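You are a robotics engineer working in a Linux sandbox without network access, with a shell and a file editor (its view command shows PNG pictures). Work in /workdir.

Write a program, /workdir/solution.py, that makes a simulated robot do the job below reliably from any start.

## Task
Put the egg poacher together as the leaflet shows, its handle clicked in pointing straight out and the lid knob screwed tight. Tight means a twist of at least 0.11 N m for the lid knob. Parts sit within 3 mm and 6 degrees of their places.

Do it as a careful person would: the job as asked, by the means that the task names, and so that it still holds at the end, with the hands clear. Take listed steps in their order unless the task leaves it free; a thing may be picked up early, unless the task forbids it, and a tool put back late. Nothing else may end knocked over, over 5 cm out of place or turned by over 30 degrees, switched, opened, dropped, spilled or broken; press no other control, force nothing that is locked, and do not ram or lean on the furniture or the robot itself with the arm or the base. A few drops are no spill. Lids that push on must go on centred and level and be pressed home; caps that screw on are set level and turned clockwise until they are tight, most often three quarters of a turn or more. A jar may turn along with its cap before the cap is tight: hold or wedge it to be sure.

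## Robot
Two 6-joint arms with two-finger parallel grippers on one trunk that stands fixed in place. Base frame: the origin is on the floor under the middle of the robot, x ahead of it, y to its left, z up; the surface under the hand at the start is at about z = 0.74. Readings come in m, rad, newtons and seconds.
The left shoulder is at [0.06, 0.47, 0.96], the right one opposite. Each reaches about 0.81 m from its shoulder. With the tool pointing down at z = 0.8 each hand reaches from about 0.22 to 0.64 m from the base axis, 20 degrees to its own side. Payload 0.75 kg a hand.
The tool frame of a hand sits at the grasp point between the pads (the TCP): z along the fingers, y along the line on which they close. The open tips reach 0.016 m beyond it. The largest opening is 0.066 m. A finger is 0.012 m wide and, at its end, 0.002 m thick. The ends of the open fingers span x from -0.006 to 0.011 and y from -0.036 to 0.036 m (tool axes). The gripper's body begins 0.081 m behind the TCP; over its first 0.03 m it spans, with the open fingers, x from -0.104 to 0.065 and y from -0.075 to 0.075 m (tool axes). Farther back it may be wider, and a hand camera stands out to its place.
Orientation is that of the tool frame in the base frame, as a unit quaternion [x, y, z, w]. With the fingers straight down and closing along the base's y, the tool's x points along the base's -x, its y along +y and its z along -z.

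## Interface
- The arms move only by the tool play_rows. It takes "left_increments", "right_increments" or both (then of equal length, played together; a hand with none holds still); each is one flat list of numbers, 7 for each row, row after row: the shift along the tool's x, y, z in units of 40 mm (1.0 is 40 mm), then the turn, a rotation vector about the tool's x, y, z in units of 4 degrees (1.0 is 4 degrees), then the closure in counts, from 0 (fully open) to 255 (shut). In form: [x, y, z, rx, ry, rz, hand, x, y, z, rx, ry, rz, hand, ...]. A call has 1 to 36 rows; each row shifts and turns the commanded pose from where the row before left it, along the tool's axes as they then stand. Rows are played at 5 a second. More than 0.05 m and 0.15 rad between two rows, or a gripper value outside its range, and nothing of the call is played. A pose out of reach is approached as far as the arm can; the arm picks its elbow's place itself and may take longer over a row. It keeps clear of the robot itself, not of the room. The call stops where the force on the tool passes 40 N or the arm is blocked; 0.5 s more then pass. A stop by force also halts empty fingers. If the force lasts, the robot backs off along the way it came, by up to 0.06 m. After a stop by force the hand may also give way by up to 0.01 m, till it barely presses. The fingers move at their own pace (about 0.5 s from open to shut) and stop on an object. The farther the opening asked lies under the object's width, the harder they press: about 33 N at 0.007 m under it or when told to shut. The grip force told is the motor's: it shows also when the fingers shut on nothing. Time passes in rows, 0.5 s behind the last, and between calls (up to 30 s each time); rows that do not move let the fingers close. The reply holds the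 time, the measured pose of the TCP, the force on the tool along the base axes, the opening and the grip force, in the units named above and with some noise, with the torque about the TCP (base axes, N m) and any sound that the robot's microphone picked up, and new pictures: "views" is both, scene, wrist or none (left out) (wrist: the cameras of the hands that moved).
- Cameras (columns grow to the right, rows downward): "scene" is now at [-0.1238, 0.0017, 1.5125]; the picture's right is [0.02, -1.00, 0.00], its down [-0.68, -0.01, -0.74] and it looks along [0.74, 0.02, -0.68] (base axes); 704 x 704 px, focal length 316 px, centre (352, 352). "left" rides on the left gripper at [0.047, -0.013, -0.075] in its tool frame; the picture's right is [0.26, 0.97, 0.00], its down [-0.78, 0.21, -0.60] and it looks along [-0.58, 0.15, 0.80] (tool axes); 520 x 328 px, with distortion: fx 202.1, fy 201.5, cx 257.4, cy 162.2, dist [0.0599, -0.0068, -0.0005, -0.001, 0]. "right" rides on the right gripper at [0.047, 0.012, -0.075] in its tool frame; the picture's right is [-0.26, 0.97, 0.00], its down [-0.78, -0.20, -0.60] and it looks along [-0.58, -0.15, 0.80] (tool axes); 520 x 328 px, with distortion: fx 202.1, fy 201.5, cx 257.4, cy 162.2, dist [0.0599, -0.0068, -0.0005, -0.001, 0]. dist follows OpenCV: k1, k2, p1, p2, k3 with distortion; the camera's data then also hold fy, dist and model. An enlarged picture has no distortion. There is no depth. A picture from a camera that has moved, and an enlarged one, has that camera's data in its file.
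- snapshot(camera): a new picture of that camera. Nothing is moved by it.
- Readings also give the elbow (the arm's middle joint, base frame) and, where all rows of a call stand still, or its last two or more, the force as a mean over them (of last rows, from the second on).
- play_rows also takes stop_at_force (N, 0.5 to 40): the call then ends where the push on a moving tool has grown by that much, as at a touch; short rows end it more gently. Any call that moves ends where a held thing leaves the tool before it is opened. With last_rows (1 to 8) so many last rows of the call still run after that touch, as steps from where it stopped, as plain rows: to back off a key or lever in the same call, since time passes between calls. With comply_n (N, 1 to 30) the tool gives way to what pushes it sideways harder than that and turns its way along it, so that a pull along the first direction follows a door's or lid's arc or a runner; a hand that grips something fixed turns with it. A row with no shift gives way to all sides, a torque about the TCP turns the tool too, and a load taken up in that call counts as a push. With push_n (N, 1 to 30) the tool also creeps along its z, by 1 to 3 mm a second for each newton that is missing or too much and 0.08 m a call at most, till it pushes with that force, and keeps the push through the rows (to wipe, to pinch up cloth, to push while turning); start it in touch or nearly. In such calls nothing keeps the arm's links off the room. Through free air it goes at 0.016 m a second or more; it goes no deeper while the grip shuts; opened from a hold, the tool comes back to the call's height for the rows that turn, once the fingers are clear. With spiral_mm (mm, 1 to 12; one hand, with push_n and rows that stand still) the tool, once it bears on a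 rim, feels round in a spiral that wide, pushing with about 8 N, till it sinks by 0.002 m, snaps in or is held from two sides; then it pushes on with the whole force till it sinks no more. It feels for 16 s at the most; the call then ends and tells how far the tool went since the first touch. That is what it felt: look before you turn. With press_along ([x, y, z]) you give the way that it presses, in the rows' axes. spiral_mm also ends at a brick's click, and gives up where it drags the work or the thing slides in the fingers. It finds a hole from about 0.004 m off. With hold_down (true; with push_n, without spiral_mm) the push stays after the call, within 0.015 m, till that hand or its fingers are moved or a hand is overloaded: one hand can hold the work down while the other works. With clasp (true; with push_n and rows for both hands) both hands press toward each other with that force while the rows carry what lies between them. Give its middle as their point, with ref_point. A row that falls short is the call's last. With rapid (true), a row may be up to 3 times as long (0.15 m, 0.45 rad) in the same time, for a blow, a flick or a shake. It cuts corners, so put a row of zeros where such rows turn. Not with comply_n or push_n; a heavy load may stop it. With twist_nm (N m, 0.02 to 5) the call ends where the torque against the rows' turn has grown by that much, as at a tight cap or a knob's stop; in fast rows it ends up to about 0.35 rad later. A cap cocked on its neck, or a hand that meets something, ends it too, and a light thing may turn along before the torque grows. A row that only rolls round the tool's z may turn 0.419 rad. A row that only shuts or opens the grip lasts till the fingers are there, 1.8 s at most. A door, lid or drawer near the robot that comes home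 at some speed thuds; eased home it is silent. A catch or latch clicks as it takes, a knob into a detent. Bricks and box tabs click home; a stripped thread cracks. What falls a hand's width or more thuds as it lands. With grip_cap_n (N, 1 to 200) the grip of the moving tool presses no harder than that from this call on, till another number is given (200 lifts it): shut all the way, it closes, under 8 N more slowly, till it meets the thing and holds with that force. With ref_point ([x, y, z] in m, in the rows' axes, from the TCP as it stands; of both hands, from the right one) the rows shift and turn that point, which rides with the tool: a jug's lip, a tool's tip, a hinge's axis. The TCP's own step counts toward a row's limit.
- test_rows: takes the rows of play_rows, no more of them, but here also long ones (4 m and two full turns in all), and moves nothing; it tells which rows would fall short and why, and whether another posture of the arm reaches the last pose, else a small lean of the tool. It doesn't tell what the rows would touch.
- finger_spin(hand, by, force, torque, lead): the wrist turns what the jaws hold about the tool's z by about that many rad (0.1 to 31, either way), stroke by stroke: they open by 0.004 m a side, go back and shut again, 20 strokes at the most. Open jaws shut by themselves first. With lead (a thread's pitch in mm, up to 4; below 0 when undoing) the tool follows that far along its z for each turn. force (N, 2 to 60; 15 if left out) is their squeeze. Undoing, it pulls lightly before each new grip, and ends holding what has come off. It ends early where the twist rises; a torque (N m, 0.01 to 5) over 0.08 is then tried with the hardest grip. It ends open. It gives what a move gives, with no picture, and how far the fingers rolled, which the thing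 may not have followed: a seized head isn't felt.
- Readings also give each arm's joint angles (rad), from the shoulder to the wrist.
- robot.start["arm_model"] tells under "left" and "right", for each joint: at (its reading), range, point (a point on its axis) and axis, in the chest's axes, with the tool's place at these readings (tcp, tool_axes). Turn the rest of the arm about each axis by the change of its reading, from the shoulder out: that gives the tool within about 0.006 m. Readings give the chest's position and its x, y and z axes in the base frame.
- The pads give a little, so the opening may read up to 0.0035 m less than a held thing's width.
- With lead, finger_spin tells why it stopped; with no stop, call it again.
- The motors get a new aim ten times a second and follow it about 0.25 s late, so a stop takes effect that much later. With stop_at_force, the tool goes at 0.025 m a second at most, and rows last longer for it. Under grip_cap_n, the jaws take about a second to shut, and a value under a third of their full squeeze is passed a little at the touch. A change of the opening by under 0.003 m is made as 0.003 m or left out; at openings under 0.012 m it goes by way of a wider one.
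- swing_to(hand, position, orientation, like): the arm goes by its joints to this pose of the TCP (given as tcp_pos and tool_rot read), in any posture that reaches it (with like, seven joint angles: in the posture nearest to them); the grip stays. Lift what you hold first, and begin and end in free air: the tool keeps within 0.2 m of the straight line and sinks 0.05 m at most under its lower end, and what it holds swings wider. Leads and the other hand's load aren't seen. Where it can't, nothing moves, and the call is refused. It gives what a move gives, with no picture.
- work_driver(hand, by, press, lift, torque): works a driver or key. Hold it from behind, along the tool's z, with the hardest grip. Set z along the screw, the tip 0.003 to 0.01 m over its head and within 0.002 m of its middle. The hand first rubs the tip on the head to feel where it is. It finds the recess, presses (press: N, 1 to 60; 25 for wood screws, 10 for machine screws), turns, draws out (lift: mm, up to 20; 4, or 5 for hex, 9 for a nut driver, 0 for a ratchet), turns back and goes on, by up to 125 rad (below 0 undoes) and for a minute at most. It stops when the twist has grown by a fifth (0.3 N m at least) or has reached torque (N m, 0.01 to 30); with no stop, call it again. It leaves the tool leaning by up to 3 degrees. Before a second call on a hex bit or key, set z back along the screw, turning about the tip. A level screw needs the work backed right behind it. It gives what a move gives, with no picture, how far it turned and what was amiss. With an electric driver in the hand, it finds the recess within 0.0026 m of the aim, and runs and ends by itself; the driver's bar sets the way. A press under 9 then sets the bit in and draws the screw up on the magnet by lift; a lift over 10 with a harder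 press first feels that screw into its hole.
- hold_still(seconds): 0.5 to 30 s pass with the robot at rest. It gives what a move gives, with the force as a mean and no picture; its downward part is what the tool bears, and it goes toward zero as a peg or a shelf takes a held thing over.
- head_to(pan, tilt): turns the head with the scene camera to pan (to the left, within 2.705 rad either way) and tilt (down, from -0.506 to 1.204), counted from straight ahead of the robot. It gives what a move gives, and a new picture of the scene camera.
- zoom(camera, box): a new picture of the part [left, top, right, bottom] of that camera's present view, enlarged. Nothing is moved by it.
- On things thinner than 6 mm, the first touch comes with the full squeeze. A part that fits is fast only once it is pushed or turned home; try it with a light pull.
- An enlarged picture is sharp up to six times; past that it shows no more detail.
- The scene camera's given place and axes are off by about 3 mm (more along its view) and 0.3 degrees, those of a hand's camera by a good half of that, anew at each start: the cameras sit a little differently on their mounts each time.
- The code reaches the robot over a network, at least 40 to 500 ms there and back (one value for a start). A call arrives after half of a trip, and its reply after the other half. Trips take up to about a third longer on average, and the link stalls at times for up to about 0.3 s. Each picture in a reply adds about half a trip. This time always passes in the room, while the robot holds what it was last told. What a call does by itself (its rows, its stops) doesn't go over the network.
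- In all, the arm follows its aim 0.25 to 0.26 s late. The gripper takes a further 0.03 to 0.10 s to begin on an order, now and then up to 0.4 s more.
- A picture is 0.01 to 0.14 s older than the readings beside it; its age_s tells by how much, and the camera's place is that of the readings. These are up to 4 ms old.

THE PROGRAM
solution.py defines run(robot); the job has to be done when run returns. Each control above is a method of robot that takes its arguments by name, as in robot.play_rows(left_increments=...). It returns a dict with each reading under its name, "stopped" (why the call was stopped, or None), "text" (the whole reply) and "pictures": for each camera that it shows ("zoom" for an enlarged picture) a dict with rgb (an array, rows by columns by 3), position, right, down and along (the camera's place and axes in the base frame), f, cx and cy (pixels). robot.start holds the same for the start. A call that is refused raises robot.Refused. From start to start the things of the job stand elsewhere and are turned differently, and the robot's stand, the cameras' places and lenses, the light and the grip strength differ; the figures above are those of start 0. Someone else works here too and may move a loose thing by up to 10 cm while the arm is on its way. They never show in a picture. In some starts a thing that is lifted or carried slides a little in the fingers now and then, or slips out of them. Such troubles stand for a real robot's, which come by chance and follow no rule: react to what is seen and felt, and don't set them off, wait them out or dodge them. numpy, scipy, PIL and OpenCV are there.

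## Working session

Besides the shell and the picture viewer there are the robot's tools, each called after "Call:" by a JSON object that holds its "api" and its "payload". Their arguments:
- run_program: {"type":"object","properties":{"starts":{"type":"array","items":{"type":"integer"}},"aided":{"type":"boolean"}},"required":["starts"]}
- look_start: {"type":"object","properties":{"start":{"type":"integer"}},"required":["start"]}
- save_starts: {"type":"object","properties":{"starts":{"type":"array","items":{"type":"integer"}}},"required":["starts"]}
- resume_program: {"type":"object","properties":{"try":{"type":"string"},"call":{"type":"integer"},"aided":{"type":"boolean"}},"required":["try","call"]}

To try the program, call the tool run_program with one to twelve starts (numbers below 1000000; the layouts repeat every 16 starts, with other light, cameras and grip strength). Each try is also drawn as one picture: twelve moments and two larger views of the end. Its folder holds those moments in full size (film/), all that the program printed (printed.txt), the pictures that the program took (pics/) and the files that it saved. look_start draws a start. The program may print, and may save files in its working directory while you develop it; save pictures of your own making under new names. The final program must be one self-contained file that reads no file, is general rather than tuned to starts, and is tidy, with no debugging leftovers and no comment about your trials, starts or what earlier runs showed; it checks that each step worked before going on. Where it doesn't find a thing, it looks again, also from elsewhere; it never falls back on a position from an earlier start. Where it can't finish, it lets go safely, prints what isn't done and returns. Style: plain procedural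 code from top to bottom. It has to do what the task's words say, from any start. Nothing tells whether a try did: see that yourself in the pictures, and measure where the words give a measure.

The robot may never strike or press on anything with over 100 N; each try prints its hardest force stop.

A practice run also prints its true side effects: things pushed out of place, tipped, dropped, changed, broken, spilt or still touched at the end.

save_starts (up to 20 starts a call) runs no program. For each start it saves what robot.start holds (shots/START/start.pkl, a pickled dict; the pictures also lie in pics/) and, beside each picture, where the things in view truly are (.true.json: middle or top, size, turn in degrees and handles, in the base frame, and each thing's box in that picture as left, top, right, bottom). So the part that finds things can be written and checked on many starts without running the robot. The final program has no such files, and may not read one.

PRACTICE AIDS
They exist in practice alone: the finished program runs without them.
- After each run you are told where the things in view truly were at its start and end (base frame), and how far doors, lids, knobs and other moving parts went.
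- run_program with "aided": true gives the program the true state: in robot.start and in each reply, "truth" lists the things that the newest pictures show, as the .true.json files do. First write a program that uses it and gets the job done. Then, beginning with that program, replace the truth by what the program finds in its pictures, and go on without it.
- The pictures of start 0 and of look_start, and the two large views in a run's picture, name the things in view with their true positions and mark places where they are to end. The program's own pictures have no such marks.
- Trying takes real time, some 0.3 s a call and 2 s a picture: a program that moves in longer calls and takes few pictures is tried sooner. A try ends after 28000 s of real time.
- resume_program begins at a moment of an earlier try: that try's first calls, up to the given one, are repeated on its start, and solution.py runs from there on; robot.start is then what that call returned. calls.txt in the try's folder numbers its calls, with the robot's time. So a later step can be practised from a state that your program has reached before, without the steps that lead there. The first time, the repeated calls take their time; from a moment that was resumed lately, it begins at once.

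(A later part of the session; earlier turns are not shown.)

```bash
cd /workdir; cat src/d_survey.py
```

```text
# ---------------------------------------------------------------- looking the table over

WORK_AREA = np.array([0.49, -0.10, BOARD_TOP])
WORK_HALF = (0.305, 0.62)
BASE_PLATE = np.array([(x, y, 0.833) for x in (0.0, 0.185) for y in (-0.62, 0.62)])
FAIR, SURE = 0.5, 0.68
GROUPS = {"pan": ("pan", "handle"), "insert": ("insert", *CUPS), "lid": ("lid",), "knob": ("knob",)}


def zoom_on(job, points, margin):
    """An enlarged picture from the scene camera round some points, with a margin in its pixels."""
    pixels = project(job.scene, points)
    middle, half = (pixels.min(0) + pixels.max(0)) / 2, np.ptp(pixels, axis=0).max() / 2 + margin
    box = [float(v) for v in np.r_[middle - half, middle + half]]
    pic = prepare(job.robot.zoom(camera="scene", box=box)["pictures"]["zoom"])
    blot(pic, pic["free"], BASE_PLATE)
    return pic


def close_up(job, spot, hand=None):
    """The sharpest picture of what lies round a spot, from the scene camera or else from a hand's."""
    if hand:
        return hand_picture(job, hand, spot + grid(0.12, 0.12, 0.12).reshape(-1, 3))
    return zoom_on(job, [spot], 58 * job.scene["f"] / 316)


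def find_board(pic):
    """The board's pose, by the step in brightness round its edge."""
    light = np.log(pic["image"][..., 1])
    rim = BOARD.points[BOARD.points[:, 2] == 0]
    inward = -np.sign(rim) * (np.abs(rim) > np.array([159, 429, 1]) * MM) * 6 * MM
    shifts = grid(0.18, 0.25, 4 * MM)
    inner, outer = (sample(light, project(pic, WORK_AREA + shifts[:, :, None] + rim + s * inward)) for s in (1, -1))
    T = frame(WORK_AREA + shifts[peaks(np.clip(inner - outer, -0.05, 0.05).mean(2), 5, 1)[0]])
    return refine(pic, BOARD, T, T, loose(10, 0.05, 2, 0.2))


def inside_board(job, points):
    """How far points lie inside the board's edge (below zero: outside)."""
    return (np.array([160, 430]) * MM - np.abs(carry(np.linalg.inv(job.board), points)[..., :2])).min(-1)


def surface_under(job, points):
    return np.where(inside_board(job, points) > 0, BOARD_TOP, TABLE)


def support_under(job, name, points):
    """How high a part is borne at some points: by the table, the board, or the pan and what is fitted in it."""
    if name == "pan":
        return surface_under(job, points)
    top = 83 if "lid" in job.seated else 52 if PARTS[name].radius > 50 * MM else 46 if "insert" in job.seated else 3
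    over_pan = np.linalg.norm((points - job.places["pan"][:3, 3])[..., :2], axis=-1) < 0.1
    return np.where(over_pan, job.places["pan"][2, 3] + top * MM, surface_under(job, points))


def resting(part, turned, spot, level):
    """The pose of a part, turned so, whose middle is over a spot and whose lowest point is at a level."""
    middle = carry(turned, part.middle)
    lowest = min(carry(turned, np.vstack([part.points, [0, 0, 0]]))[:, 2])
    return moved(turned, [spot[0] - middle[0], spot[1] - middle[1], level - lowest])


def ways_to_lie(part, tumbled):
    """The ways in which a part may be turned when it stands or leans on the board's edge, or when it has tumbled."""
    if part is HANDLE:
        return [spin(a) @ spin(roll, [1, 0, 0]) for a in range(0, 360, 6)
                for roll in ((90, 180, 270) if tumbled else (0,))]
    if part is CUP:
        tilts = (65, 100, 170) if tumbled else (0, 25)
    elif part is KNOB:
        tilts = (25, 90, 180) if tumbled else (0, 59)
    else:
        tilts = (0,) if part is PAN else (15,) if tumbled else (0, 6.5)
    return [spin(tilt, heading(a)) @ spin(turn) for tilt in tilts for turn in ((0, 10, 20) if part is KNOB else (0,))
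            for a in range(0, 360 if tilt % 180 else 1, 30 if tilt > 9 else 45)]


def colour_map(job, pic, part):
    """From 0 to 1: how much each pixel has a cup's yellow, or else the black of the handle and the knob."""
    rgb = cv2.GaussianBlur(pic["rgb"].astype(np.float32), (0, 0), 1) + 2
    board = project(pic, carry(job.board, grid(0.15, 0.42, 0.02)))
    wood = np.median(sample(rgb, board)[usable(pic, board) == usable(pic, board).max()], axis=0)
    red, green, blue = np.moveaxis(rgb / wood, -1, 0)
    if part is CUP:
        return np.clip((0.85 - blue / green) / 0.2, 0, 1)
    return np.maximum(np.clip((0.36 - red) / 0.1, 0, 1),
                      np.clip((0.75 - red) / 0.15, 0, 1) * np.clip((blue / red - 1.1) / 0.15, 0, 1))


def has_its_colour(job, pic, part, T):
    if part.radius > 90 * MM:
        return True
    inner = project(pic, carry(T, 0.7 * part.points + 0.3 * part.middle))
    show = usable(pic, inner)
    return (sample(colour_map(job, pic, part).astype(np.float32), inner) * show).sum() > 0.45 * show.sum()


def likely_spots(job, pic, name):
    """Where a wide picture suggests a part's middle to be, the likeliest first and other parts' places last."""
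    part, free = PARTS[name], pic["free"].copy()
    for other, T in job.places.items():
        if other != name and (part is not CUP or PARTS[other] is CUP):
            blot(pic, free, carry(T, np.vstack([PARTS[other].points, PARTS[other].points * [1, 1, 0]])))
    if name in ("pan", "insert", "lid"):
        found = [start for y in (-2, 0, 2) for start in sweep({**pic, "free": free}, part, frame(
            WORK_AREA + [0, y * WORK_HALF[1] / 3, 0]), WORK_HALF[0], WORK_HALF[1] / 3)]
        on_pan = [job.places["pan"][:3, 3] + 50 * MM * UP] if job.seated else []
        return [T[:3, 3] for _, T in sorted(found, key=lambda start: -start[0])[:3]] + on_pan
    spots = WORK_AREA + grid(*WORK_HALF, 4 * MM)
    spots[..., 2] = support_under(job, name, spots) + 15 * MM
    colour = colour_map(job, pic, part) * (free if part is CUP else 0.25 * pic["free"] + 0.75 * free)
    plan = sample(colour.astype(np.float32), project(pic, spots))
    score = cv2.GaussianBlur(plan, (0, 0), part.radius / (7 * MM), borderType=cv2.BORDER_CONSTANT)
    if part is KNOB:
        score -= cv2.GaussianBlur(plan, (0, 0), 9, borderType=cv2.BORDER_CONSTANT)
    return [spots[k] for k in peaks(score, 11, 3) if score[k] > 0.05]


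def covers_of(job, name, but=()):
    """The other parts near a part, with their poses."""
    return [(PARTS[other], T) for other, T in job.places.items() if other != name and other not in but
            and np.linalg.norm(T[:3, 3] - job.places.get(name, T)[:3, 3]) < 0.3]


def base_of(name):
    """The part that a part is put onto."""
    return "insert" if name in CUPS else "lid" if name == "knob" else "pan"


def put(job, name, T):
    """Notes a part's place. All that is fitted to it goes along with it."""
    for other in job.seated:
        if base_of(other) == name:
            put(job, other, T @ within(job.places[name], job.places[other]))
    job.places[name] = T


def assembly(job, pic, only=PARTS):
    """The pan and all that is fitted to it as one shape, made of the edges that show from a picture's camera."""
    eye = carry(np.linalg.inv(job.places["pan"]), pic["position"])
    members = {name: within(job.places["pan"], job.places[name]) for name in ("pan", *job.seated)}
    edges = []
    for name, seat in members.items():
        if name in only:
            points, tangents = edges_seen(PARTS[name], carry(np.linalg.inv(seat), eye))
            points, tangents = carry(seat, points), tangents @ seat[:3, :3].T
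            covers = [(PARTS[other], T) for other, T in members.items() if other != name]
            edges.append(np.c_[points, tangents][~covered(covers, points, eye)])
    return SimpleNamespace(**{**vars(PAN), "sharp": np.vstack(edges), "solid": np.zeros(1), "boxes": []})


def single_out(job, pic, name):
    """Measures the pan with its handle, the insert with its cups or the lid by themselves, for they have some play
    in each other. Tells the fit's score."""
    pan = job.places["pan"]
    guesses = [pan @ spin(a) for a in (-2, 0, 2)]
    fit = locate(pic, assembly(job, pic, GROUPS[name]), guesses, 5 * MM, loose(3, 0.1, 2, 0.3))
    if fit.score > FAIR:
        put(job, name, levelled(fit.pose @ within(pan, job.places[name])))
    return fit.score


def examine(job, wide, name, spot, hand):
    """The best fit of a part whose middle is about over a spot, however it lies there."""
    part, covers = PARTS[name], covers_of(job, name)
    big = part.radius > 50 * MM
    reach = 0 if big else 15 * MM
    pic, best = close_up(job, spot + part.middle * [0, 0, 1], hand), None
    for tumbled in (False, True):
        rests = 7 * MM if part is HANDLE and not tumbled else 0
        guesses = [resting(part, turned, spot, level + rests) for turned in ways_to_lie(part, tumbled)
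                   for level in np.unique(support_under(job, name, spot + grid(reach, reach, 0.015)))]
        spread = loose(10, 0.05 if part is PAN else 4 if big else 8, 10, 4)
        if big:
            rough = best_turn(wide, part, locate(wide, part, guesses, 25 * MM, spread), spread)
            guesses = [moved(rough.pose, rise * MM * unit(rough.pose[:3, 3] - pic["position"])) for rise in (-8, 0, 8)]
        fit = locate(pic, part, guesses, (5 if big else 15) * MM, spread, covers, 3 if big else 10)
        fit = best_turn(pic, part, fit, spread, covers)
        best = fit if best is None or fit.score > best.score + 0.05 else best
        if best.score > SURE:
            break
    return best


def find(job, wide, name, hand=None):
    """Looks for a loose part in a wide picture and notes its place. Tells whether it was found."""
    taken = [carry(T, PARTS[other].middle) for other, T in job.places.items() if other in CUPS]
    score, place = 0.62 if hand else FAIR, None
    for spot in likely_spots(job, wide, name):
        fit = examine(job, wide, name, spot, hand)
        middle = carry(fit.pose, PARTS[name].middle)
        twin = name in CUPS and any(np.linalg.norm(middle - point) < 20 * MM for point in taken)
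        if fit.score > score and not twin and has_its_colour(job, wide, PARTS[name], fit.pose):
            score, place = fit.score, fit.pose
        if score > (0.62 if name == "pan" else SURE):
            break
    if place is not None:
        job.places[name] = levelled(place) if tilt_of(place) < 1 + 0.2 / PARTS[name].radius else place
    return place is not None


def find_from_elsewhere(job, name):
    """Looks for a part from above with the hands' cameras, from one place after the other."""
    found = False
    for hand, places in (("right", [(0.3, -0.15), (0.5, -0.2), (0.5, -0.5), (0.3, -0.5)]),
                         ("left", [(0.3, 0.15), (0.5, 0.2), (0.4, 0.45)])):
        for x, y in places:
            if not found:
                follow(job, hand, [frame([x, y, 1.03]) @ spin(10, [0, 1, 0]) @ DOWN], 35 * MM)
                found = find(job, hand_picture(job, hand), name, hand)
        park(job, hand)
    return found


def track_pan(job, wide):
    """Finds the pan, with what is fitted to it, round its last place. Tells its close-up."""
    last, spread = job.surveyed["pan"][0], loose(5, 0.05, 3, 0.2)
    for radius, turns in ((20 * MM, range(-6, 7, 3)), (150 * MM, range(-60, 61, 5))):
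        put(job, "pan", last)
        put(job, "pan", locate(wide, assembly(job, wide), [last @ spin(a) for a in turns], radius, spread).pose)
        pic = close_up(job, carry(job.places["pan"], [0.04, 0, 0.04]))
        if single_out(job, pic, "pan") > FAIR:
            return pic
    raise Mishap("the pan is not to be seen")


def check_seat(job, pic, name):
    """Measures how a fitted part lies. If that is not as the leaflet shows, it counts as loose again, unless it is
    fast or has been laid in three times; then it is noted as doubtful."""
    part, T = PARTS[name], job.places[name]
    big = part.radius > 90 * MM
    guesses = [T] + [T @ spin(3.5, heading(a)) for a in range(0, 360, 45) if big]
    fit = locate(pic, part, guesses, 8 * MM, loose(3, 3, 4, 0.3), covers_of(job, name), 9)
    error = min((gap(seat, fit.pose) for seat in seats(job, name)), key=lambda e: 100 * np.hypot(*e[:2]) + abs(e[5]))
    turn = abs(np.degrees(error[5])) if part.period > 30 else 0
    level = tilt_of(fit.pose) < (1.5 if big else 5)
    job.doubted.discard(name)
    if fit.score > 0.45 and np.hypot(*error[:2]) < 3.5 * MM and turn < 4.5 and level:
        put(job, name, T if name == "handle" else levelled(fit.pose))
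    elif name in ("handle", "knob") or job.tries[name] >= 3:
        job.doubted.add(name)
    else:
        job.seated.remove(name)
        del job.places[name]
        if fit.score > FAIR:
            job.places[name] = fit.pose


def clearness(pic, name, T):
    return edge_strength(pic, *outline(pic, PARTS[name], T)[1:])


def survey(job):
    """Parks the hands, checks the parts that were fitted last, and brings the places of all parts up to date.
    A part that the hand has missed twice running is looked for from elsewhere first."""
    for hand in SHOULDER:
        park(job, hand)
    wide = zoom_on(job, WORK_AREA + np.array([-1, 1])[:, None] * [0.26, WORK_HALF[1], 0], 0)
    job.board = find_board(wide).pose
    fitted = {name: job.places[name] for name in ("pan", *job.seated) if job.seated}
    job.places = {name: T for name, (T, clear) in job.surveyed.items()
                  if name != "pan" and name not in job.touched and clearness(wide, name, T) > 0.8 * clear} | fitted
    if job.seated:
        pic, last = track_pan(job, wide), job.seated[-1]
        if base_of(last) != "pan":
            single_out(job, pic, base_of(last))
        for name in [name for name in job.seated if PARTS[name] is PARTS[last]]:
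            check_seat(job, pic, name)
    for name in ("pan", "insert", "lid", "handle", *CUPS, "knob"):
        if not (name in job.places or job.misses[name] % 3 == 2 and find_from_elsewhere(job, name)
                or find(job, wide, name) or find_from_elsewhere(job, name)):
            raise Mishap(f"the {name} is not to be seen")
        job.surveyed[name] = job.places[name], clearness(wide, name, job.places[name])
        job.touched.discard(name)
```

```bash
cd /workdir; cat src/e_arms.py
```

```text
# ---------------------------------------------------------------- the arms

DOWN = spin(180, [0, 1, 0])
REACH = 0.592
OPEN = 66 * MM
PADS = np.array([4, 0, 10]) * MM
PARKED = {"left": frame([0.22, 0.55, 1.05]) @ DOWN, "right": frame([0.22, -0.58, 1.05]) @ DOWN}


class Mishap(Exception):
    """A step has not gone as it should."""


def act(job, control, **arguments):
    job.now = getattr(job.robot, control)(**arguments)
    return job.now


def read_pose(job, hand):
    return frame(job.now[hand + "_tcp_pos"], Rotation.from_quat(job.now[hand + "_tool_rot"]).as_rotvec())


def arm_of(hand, T):
    """From the shoulder to the wrist, for one or many poses of the tool."""
    return T[..., :3, 3] - 0.2 * T[..., :3, 2] - SHOULDER[hand]


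def bearing(hand, T):
    arm = arm_of(hand, T)
    return np.degrees(np.arctan2(arm[..., 1], arm[..., 0]))


def roll_of(hand, T):
    """About how far the wrist's last joint is turned, in degrees."""
    return wrap(bearing(hand, T) - yaw_of(T @ DOWN))


def slopes(hand, T):
    """How steeply, in rad, the line from the shoulder to the wrist rises, and how steeply the forearm does."""
    arm = arm_of(hand, T)
    line = np.arcsin(unit(arm)[2])
    return line, line - np.arccos(min(np.linalg.norm(arm) / 0.606, 1))


def lean_axes(hand, T):
    """The two axes round which the hand leans from where it is read: the wrist's hinge and the forearm."""
    out, slope = heading(bearing(hand, T)), slopes(hand, T)[1]
    return np.c_[np.cross(UP, out), np.cos(slope) * out + np.sin(slope) * UP]


def true_pose(job, hand, read):
    return moved(read, turn=lean_axes(hand, read) @ job.lean[hand])


def tool(job, hand):
    return true_pose(job, hand, read_pose(job, hand))


def within_reach(hand, T):
    """A pose of the tool, leant outward as far as the arm needs to get there."""
    for _ in range(80):
        if np.linalg.norm(arm_of(hand, T)) <= REACH:
            break
        T = moved(T, turn=np.radians(0.5) * unit(np.cross(T[:3, 2], arm_of(hand, T))))
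    return T


def to_read(job, hand, T):
    """What the readings say when the tool truly is at T."""
    return within_reach(hand, moved(T, turn=-lean_axes(hand, T) @ job.lean[hand]))


def play(job, hand, steps, **options):
    """Plays steps (shift and turn in the tool's axes) with the hand's present grip."""
    grip = round(255 * (1 - job.opening[hand] / OPEN))
    rows = [[*step[:3] / 0.04, *np.degrees(step[3:]) / 4, grip] for step in np.array(steps, float)]
    for first in range(0, len(rows), 36):
        flat = [float(value) for row in rows[first:first + 36] for value in row]
        if act(job, "play_rows", views="none", **{hand + "_increments": flat}, **options)["stopped"]:
            return job.now["stopped"]
    return None


def path(hand, start, end, pace):
    """The poses of the rows on a straight line. The wrist unwinds the way that keeps it within its range, and the
    rows are shorter where the arm is nearly stretched and the elbow would have to whip round."""
    twist = yaw_of(within(start, end))
    unwound = roll_of(hand, end) - roll_of(hand, start) - wrap(bearing(hand, end) - bearing(hand, start))
    twist += 360 * round((unwound - twist) / 360)
    swing, shift = gap(np.eye(4), within(start, end) @ spin(-twist))[3:], end[:3, 3] - start[:3, 3]

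    def poses(shares):
        return np.array([moved(start @ frame(rotvec=s * swing) @ spin(s * twist), s * shift) for s in shares])

    shares = np.linspace(0, 1, 21)
    bend = np.arccos(np.minimum(np.linalg.norm(arm_of(hand, poses(shares)), axis=1) / 0.606, 0.99))
    even = max(np.linalg.norm(shift) / pace, np.hypot(np.linalg.norm(swing), np.radians(twist)) / 0.11, 0.01) / 20
    rows = np.r_[0, np.cumsum(np.maximum(np.abs(np.diff(np.log(bend))) / 0.08, even))]
    return poses(np.interp(np.linspace(0, rows[-1], 2 + int(rows[-1]))[1:], rows, shares))


def follow(job, hand, goals, pace=25 * MM):
    """Moves the tool from where it is along straight lines through some poses."""
    poses = [read_pose(job, hand)]
    for goal in goals:
        poses += list(path(hand, poses[-1], to_read(job, hand, goal), pace))
    stopped = play(job, hand, [gap(np.eye(4), within(a, b)) for a, b in zip(poses, poses[1:] + poses[-1:])])
    if stopped:
        raise Mishap(f"the {hand} hand was stopped: {stopped}")


def set_fingers(job, hand, opening):
    job.opening[hand] = min(opening, OPEN)
    play(job, hand, np.zeros((4, 6)))
    return job.now[hand + "_opening"]


def rise_to(job, hand, goal):
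    """Moves up to a pose, and once more if the soft joints have left the tool far below it."""
    follow(job, hand, [goal], 10 * MM)
    if tool(job, hand)[2, 3] < goal[2, 3] - 10 * MM:
        follow(job, hand, [goal], 10 * MM)


def slant(hand, T):
    """The line on which to come down to a pose of the tool: from a little farther out, so that the shoulder and the
    elbow both keep turning."""
    return UP + np.clip(-np.tan(slopes(hand, T)).mean(), 0, 0.12) * heading(bearing(hand, T))


def step_down(job, hand, goal):
    """Moves the tool a little way down to a pose. Tells whether something bears it there. The joints' friction shows
    as an upward force too, so the most that has shown in the first stretch of the way down is left out."""
    follow(job, hand, [goal], 8 * MM)
    force, top, free = job.now[hand + "_ft_force"][2], *job.descent[hand]
    if top - tool(job, hand)[2, 3] > 30 * MM and free > -np.inf:
        return force > free + 4
    job.descent[hand] = top, max(free, force)
    return force > 14


def lower(job, hand, goal, way):
    """Comes down onto a pose along a line. The soft joints are true only while none of them turns back, so it
    goes in steps that all lead down, each putting right most of what is left aside. Tells how far off it ends."""
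    job.descent[hand] = tool(job, hand)[2, 3], -np.inf
    for _ in range(24):
        error = gap(true_pose(job, hand, to_read(job, hand, goal)), tool(job, hand))
        height, aside = error[2], error[:3] - error[2] * way / way[2]
        depth = np.clip(0.3 * height, 2.5 * MM, 12 * MM)
        shift, turn = (0.7, 0.2) if height < 15 * MM else (0.9, 0.8)
        if height < 1.2 * MM or step_down(job, hand, moved(tool(job, hand), -shift * aside - depth * way / way[2],
                                                           -turn * error[3:])):
            break
    return gap(goal, tool(job, hand))[:3]


def sink(job, hand, most):
    """Lets the tool go on down, by so much at most. Tells whether it has come to be borne."""
    floor, way = tool(job, hand)[2, 3] - most, slant(hand, tool(job, hand))
    for _ in range(10 + int(most / (2 * MM))):
        if step_down(job, hand, moved(tool(job, hand), -2.5 * MM * way)):
            return True
        if tool(job, hand)[2, 3] < floor:
            break
    return False


def posts_at(part, T):
    """The room that a part takes up at a pose, as upright posts (x, y, top, r) in the base frame."""
    tops, feet = carry(T, part.posts[:, :3]), carry(T, part.posts[:, :3] * [1, 1, 0])
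    top = np.maximum(tops[:, 2], feet[:, 2]) + part.posts[:, 3] * np.sin(np.radians(tilt_of(T)))
    return np.c_[(tops + feet)[:, :2] / 2, top, part.posts[:, 3]]


def posts_round(job, *but):
    """The posts of everything on the table but some parts."""
    return np.vstack([posts_at(BOARD, job.board)]
                     + [posts_at(PARTS[name], T) for name, T in job.places.items() if name not in but])


def travel(job, hand, goal, pace=25 * MM):
    """Takes the tool, and what it holds, up, across and down to a pose, just clear of all that stands on the way."""
    here, name = tool(job, hand), job.held[hand]
    load = np.vstack([FINGERTIPS.points] + ([carry(job.grasp[hand], PARTS[name].points)] if name else []))
    hang = max(-(load @ T[2, :3]).min() for T in (here, *path(hand, here, goal, pace)))
    posts, line = posts_round(job, name), np.linspace(here[:2, 3], goal[:2, 3], 20)
    apart = np.linalg.norm(posts[:, None, :2] - line, axis=2).min(1) - posts[:, 3]
    level = posts[apart < 0.06 + np.linalg.norm(load, axis=1).max(), 2].max(initial=BOARD_TOP) + hang + 30 * MM
    follow(job, hand, [moved(T, max(level - T[2, 3], 0) * UP) for T in (here, goal)] + [goal], pace)


def park(job, hand):
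    if np.linalg.norm(gap(tool(job, hand), PARKED[hand])[:3]) > 0.04:
        here = tool(job, hand)
        follow(job, hand, [moved(here, max(0.95 - here[2, 3], 0) * UP), PARKED[hand]], 35 * MM)


# ---------------------------------------------------------------- the hands' cameras

def camera_frame(pic):
    axes = np.c_[pic["right"], pic["down"], pic["along"]]
    return frame(pic["position"], Rotation.from_matrix(axes).as_rotvec())


def measure_mount(job, hand, pic):
    """Notes where the camera is said to sit on the hand, and where the open fingertips in its picture show it to."""
    pic, read = prepare(pic), read_pose(job, hand)
    job.lens[hand] = {key: pic[key] for key in ("f", "cx", "cy")}
    job.mount_told[hand] = within(read, camera_frame(pic))
    tips = locate(pic, FINGERTIPS, [read], 4 * MM, loose(2, 0.15, 0.15))
    job.mount[hand] = within(tips.pose if tips.score > FAIR else read, camera_frame(pic))


def place_camera(job, hand, pic):
    pic["tool"] = true_pose(job, hand, pic["read"])
    pic["right"], pic["down"], pic["along"], pic["position"] = (pic["tool"] @ job.mount[hand])[:3].T


def hand_picture(job, hand, points=None):
    """A picture from a hand's camera, enlarged round some points if they are given and close together. It holds the
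    camera's and the tool's true poses, and leaves out the fingers."""
    box = np.array([0, 0, 520, 328])
    if points is not None:
        lens = {**job.lens[hand], "read": read_pose(job, hand)}
        place_camera(job, hand, lens)
        pixels = np.clip(project(lens, points), box[:2], box[2:])
        half = np.maximum((np.ptp(pixels, axis=0) / 2 + 12) / box[2:], 0.17).max() * box[2:]
        middle = np.clip((pixels.min(0) + pixels.max(0)) / 2, half, box[2:] - half)
        box = np.r_[middle - half, middle + half] if half[0] < 210 else box
    if box[2] - box[0] < 520:
        pic = prepare(job.robot.zoom(camera=hand, box=[float(v) for v in box])["pictures"]["zoom"])
    else:
        pic = prepare(job.robot.snapshot(camera=hand)["pictures"][hand])
    pic["read"] = camera_frame(pic) @ np.linalg.inv(job.mount_told[hand])
    place_camera(job, hand, pic)
    for side in (1, -1):
        corners = (np.array(FINGER_HULL) * MM + [0, job.now[hand + "_opening"] / 2, 0]) * [1, side, 1]
        blot(pic, pic["free"], carry(pic["tool"], np.vstack([np.linspace(a, b, 8) for a in corners for b in corners])))
    return pic


def learn_lean(job, hand, pic, fit, known, doubt):
    """Corrects the hand's lean by how a part of known tilt (within doubt, in rad) shows in its picture."""
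    axes = lean_axes(hand, pic["read"])[:2]
    spread = job.lean_spread[hand] + np.radians(0.4) ** 2 * np.eye(2)
    gain = spread @ axes.T @ np.linalg.inv(axes @ spread @ axes.T + 4 * fit.spread[3:5, 3:5] + doubt ** 2 * np.eye(2))
    job.lean[hand] = job.lean[hand] + gain @ np.cross(fit.pose[:3, 2], known[:3, 2])[:2]
    job.lean_spread[hand] = spread - gain @ axes @ spread
    seen = within(pic["tool"], fit.pose)
    place_camera(job, hand, pic)
    return pic["tool"] @ seen


def core_of(part, T):
    """The points of a part that matter most for gripping it or fitting it."""
    return carry(T, part.points[part.points[:, 0] < 45 * MM] if part is HANDLE else part.points)


def sight(job, hand, name, finely=False):
    """Measures a part's place with a hand's camera, which also tells how the hand leans.
    A fitted part is found along with the pan and the rest, and then measured by itself."""
    pic = hand_picture(job, hand, core_of(PARTS[name], job.places[name]) if finely else None)
    whole = "pan" if name in job.seated else name
    part, known = assembly(job, pic) if whole == "pan" else PARTS[whole], job.places[whole]
    covers = covers_of(job, whole, job.seated if whole == "pan" else ())
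    level, unsure = tilt_of(known) < 0.5, job.lean_spread[hand].trace() > np.radians(2) ** 2
    leans = np.radians(grid(3.5, 3.5, 3.5).reshape(-1, 3)) if unsure else np.zeros((1, 3))
    guesses = [moved(moved(pic["tool"], turn=lean) @ within(pic["tool"], known), up * MM * UP)
               for lean in leans for up in (-8, -4, 0, 4, 8)]
    spread = loose(8, 3 if unsure or not level else 1.5, 4, 4)
    fit = locate(pic, part, guesses, 20 * MM, spread, covers, 16 if unsure else 7)
    if part.radius < 50 * MM and not finely:
        fit = best_turn(pic, part, fit, spread, covers)
    if fit.score < 0.42:
        raise Mishap(f"the {name} is not where it was")
    T = fit.pose
    if part is not HANDLE and part is not KNOB:
        T = learn_lean(job, hand, pic, fit, known, (0.25 if level else 1.5) * MM / part.radius)
    if level:
        T = levelled(refine(pic, part, T, levelled(T), loose(3, 0.15, 3), covers, (3, 2, 2)).pose)
    put(job, whole, T)
    if whole == "pan" and job.seated:
        single_out(job, pic, name)


def sight_load(job, hand):
    """Measures how the held part sits in the fingers. The pads square it up, so it can mainly pivot and slide."""
    name = job.held[hand]
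    pic = hand_picture(job, hand, core_of(PARTS[name], tool(job, hand) @ job.grasp[hand]))
    axes, T = pic["tool"][:3, :3], pic["tool"] @ job.grasp[hand]
    pads = carry(pic["tool"], PADS)
    mapping = np.block([[axes, np.cross(axes.T, T[:3, 3] - pads).T], [np.zeros((3, 3)), axes]])
    spread = mapping @ np.diag(np.r_[np.array([2, 0.5, 2]) * MM, np.radians([0.7, 2.5, 1.5])] ** 2) @ mapping.T
    fit = refine(pic, PARTS[name], T, T, spread)
    if fit.score < SURE:
        slid = [pic["tool"] @ frame(PADS + down * MM * UP) @ spin(pivot, [0, 1, 0]) @ frame(-PADS) @ job.grasp[hand]
                for down in (-3, 0, 3, 6) for pivot in range(-30, 31, 5)]
        other = locate(pic, PARTS[name], slid, 4 * MM, spread)
        fit = other if other.score > fit.score + 0.05 else fit
    if fit.score < 0.35:
        raise Mishap(f"the {name} does not show in the {hand} hand")
    job.grasp[hand] = within(pic["tool"], fit.pose)
```

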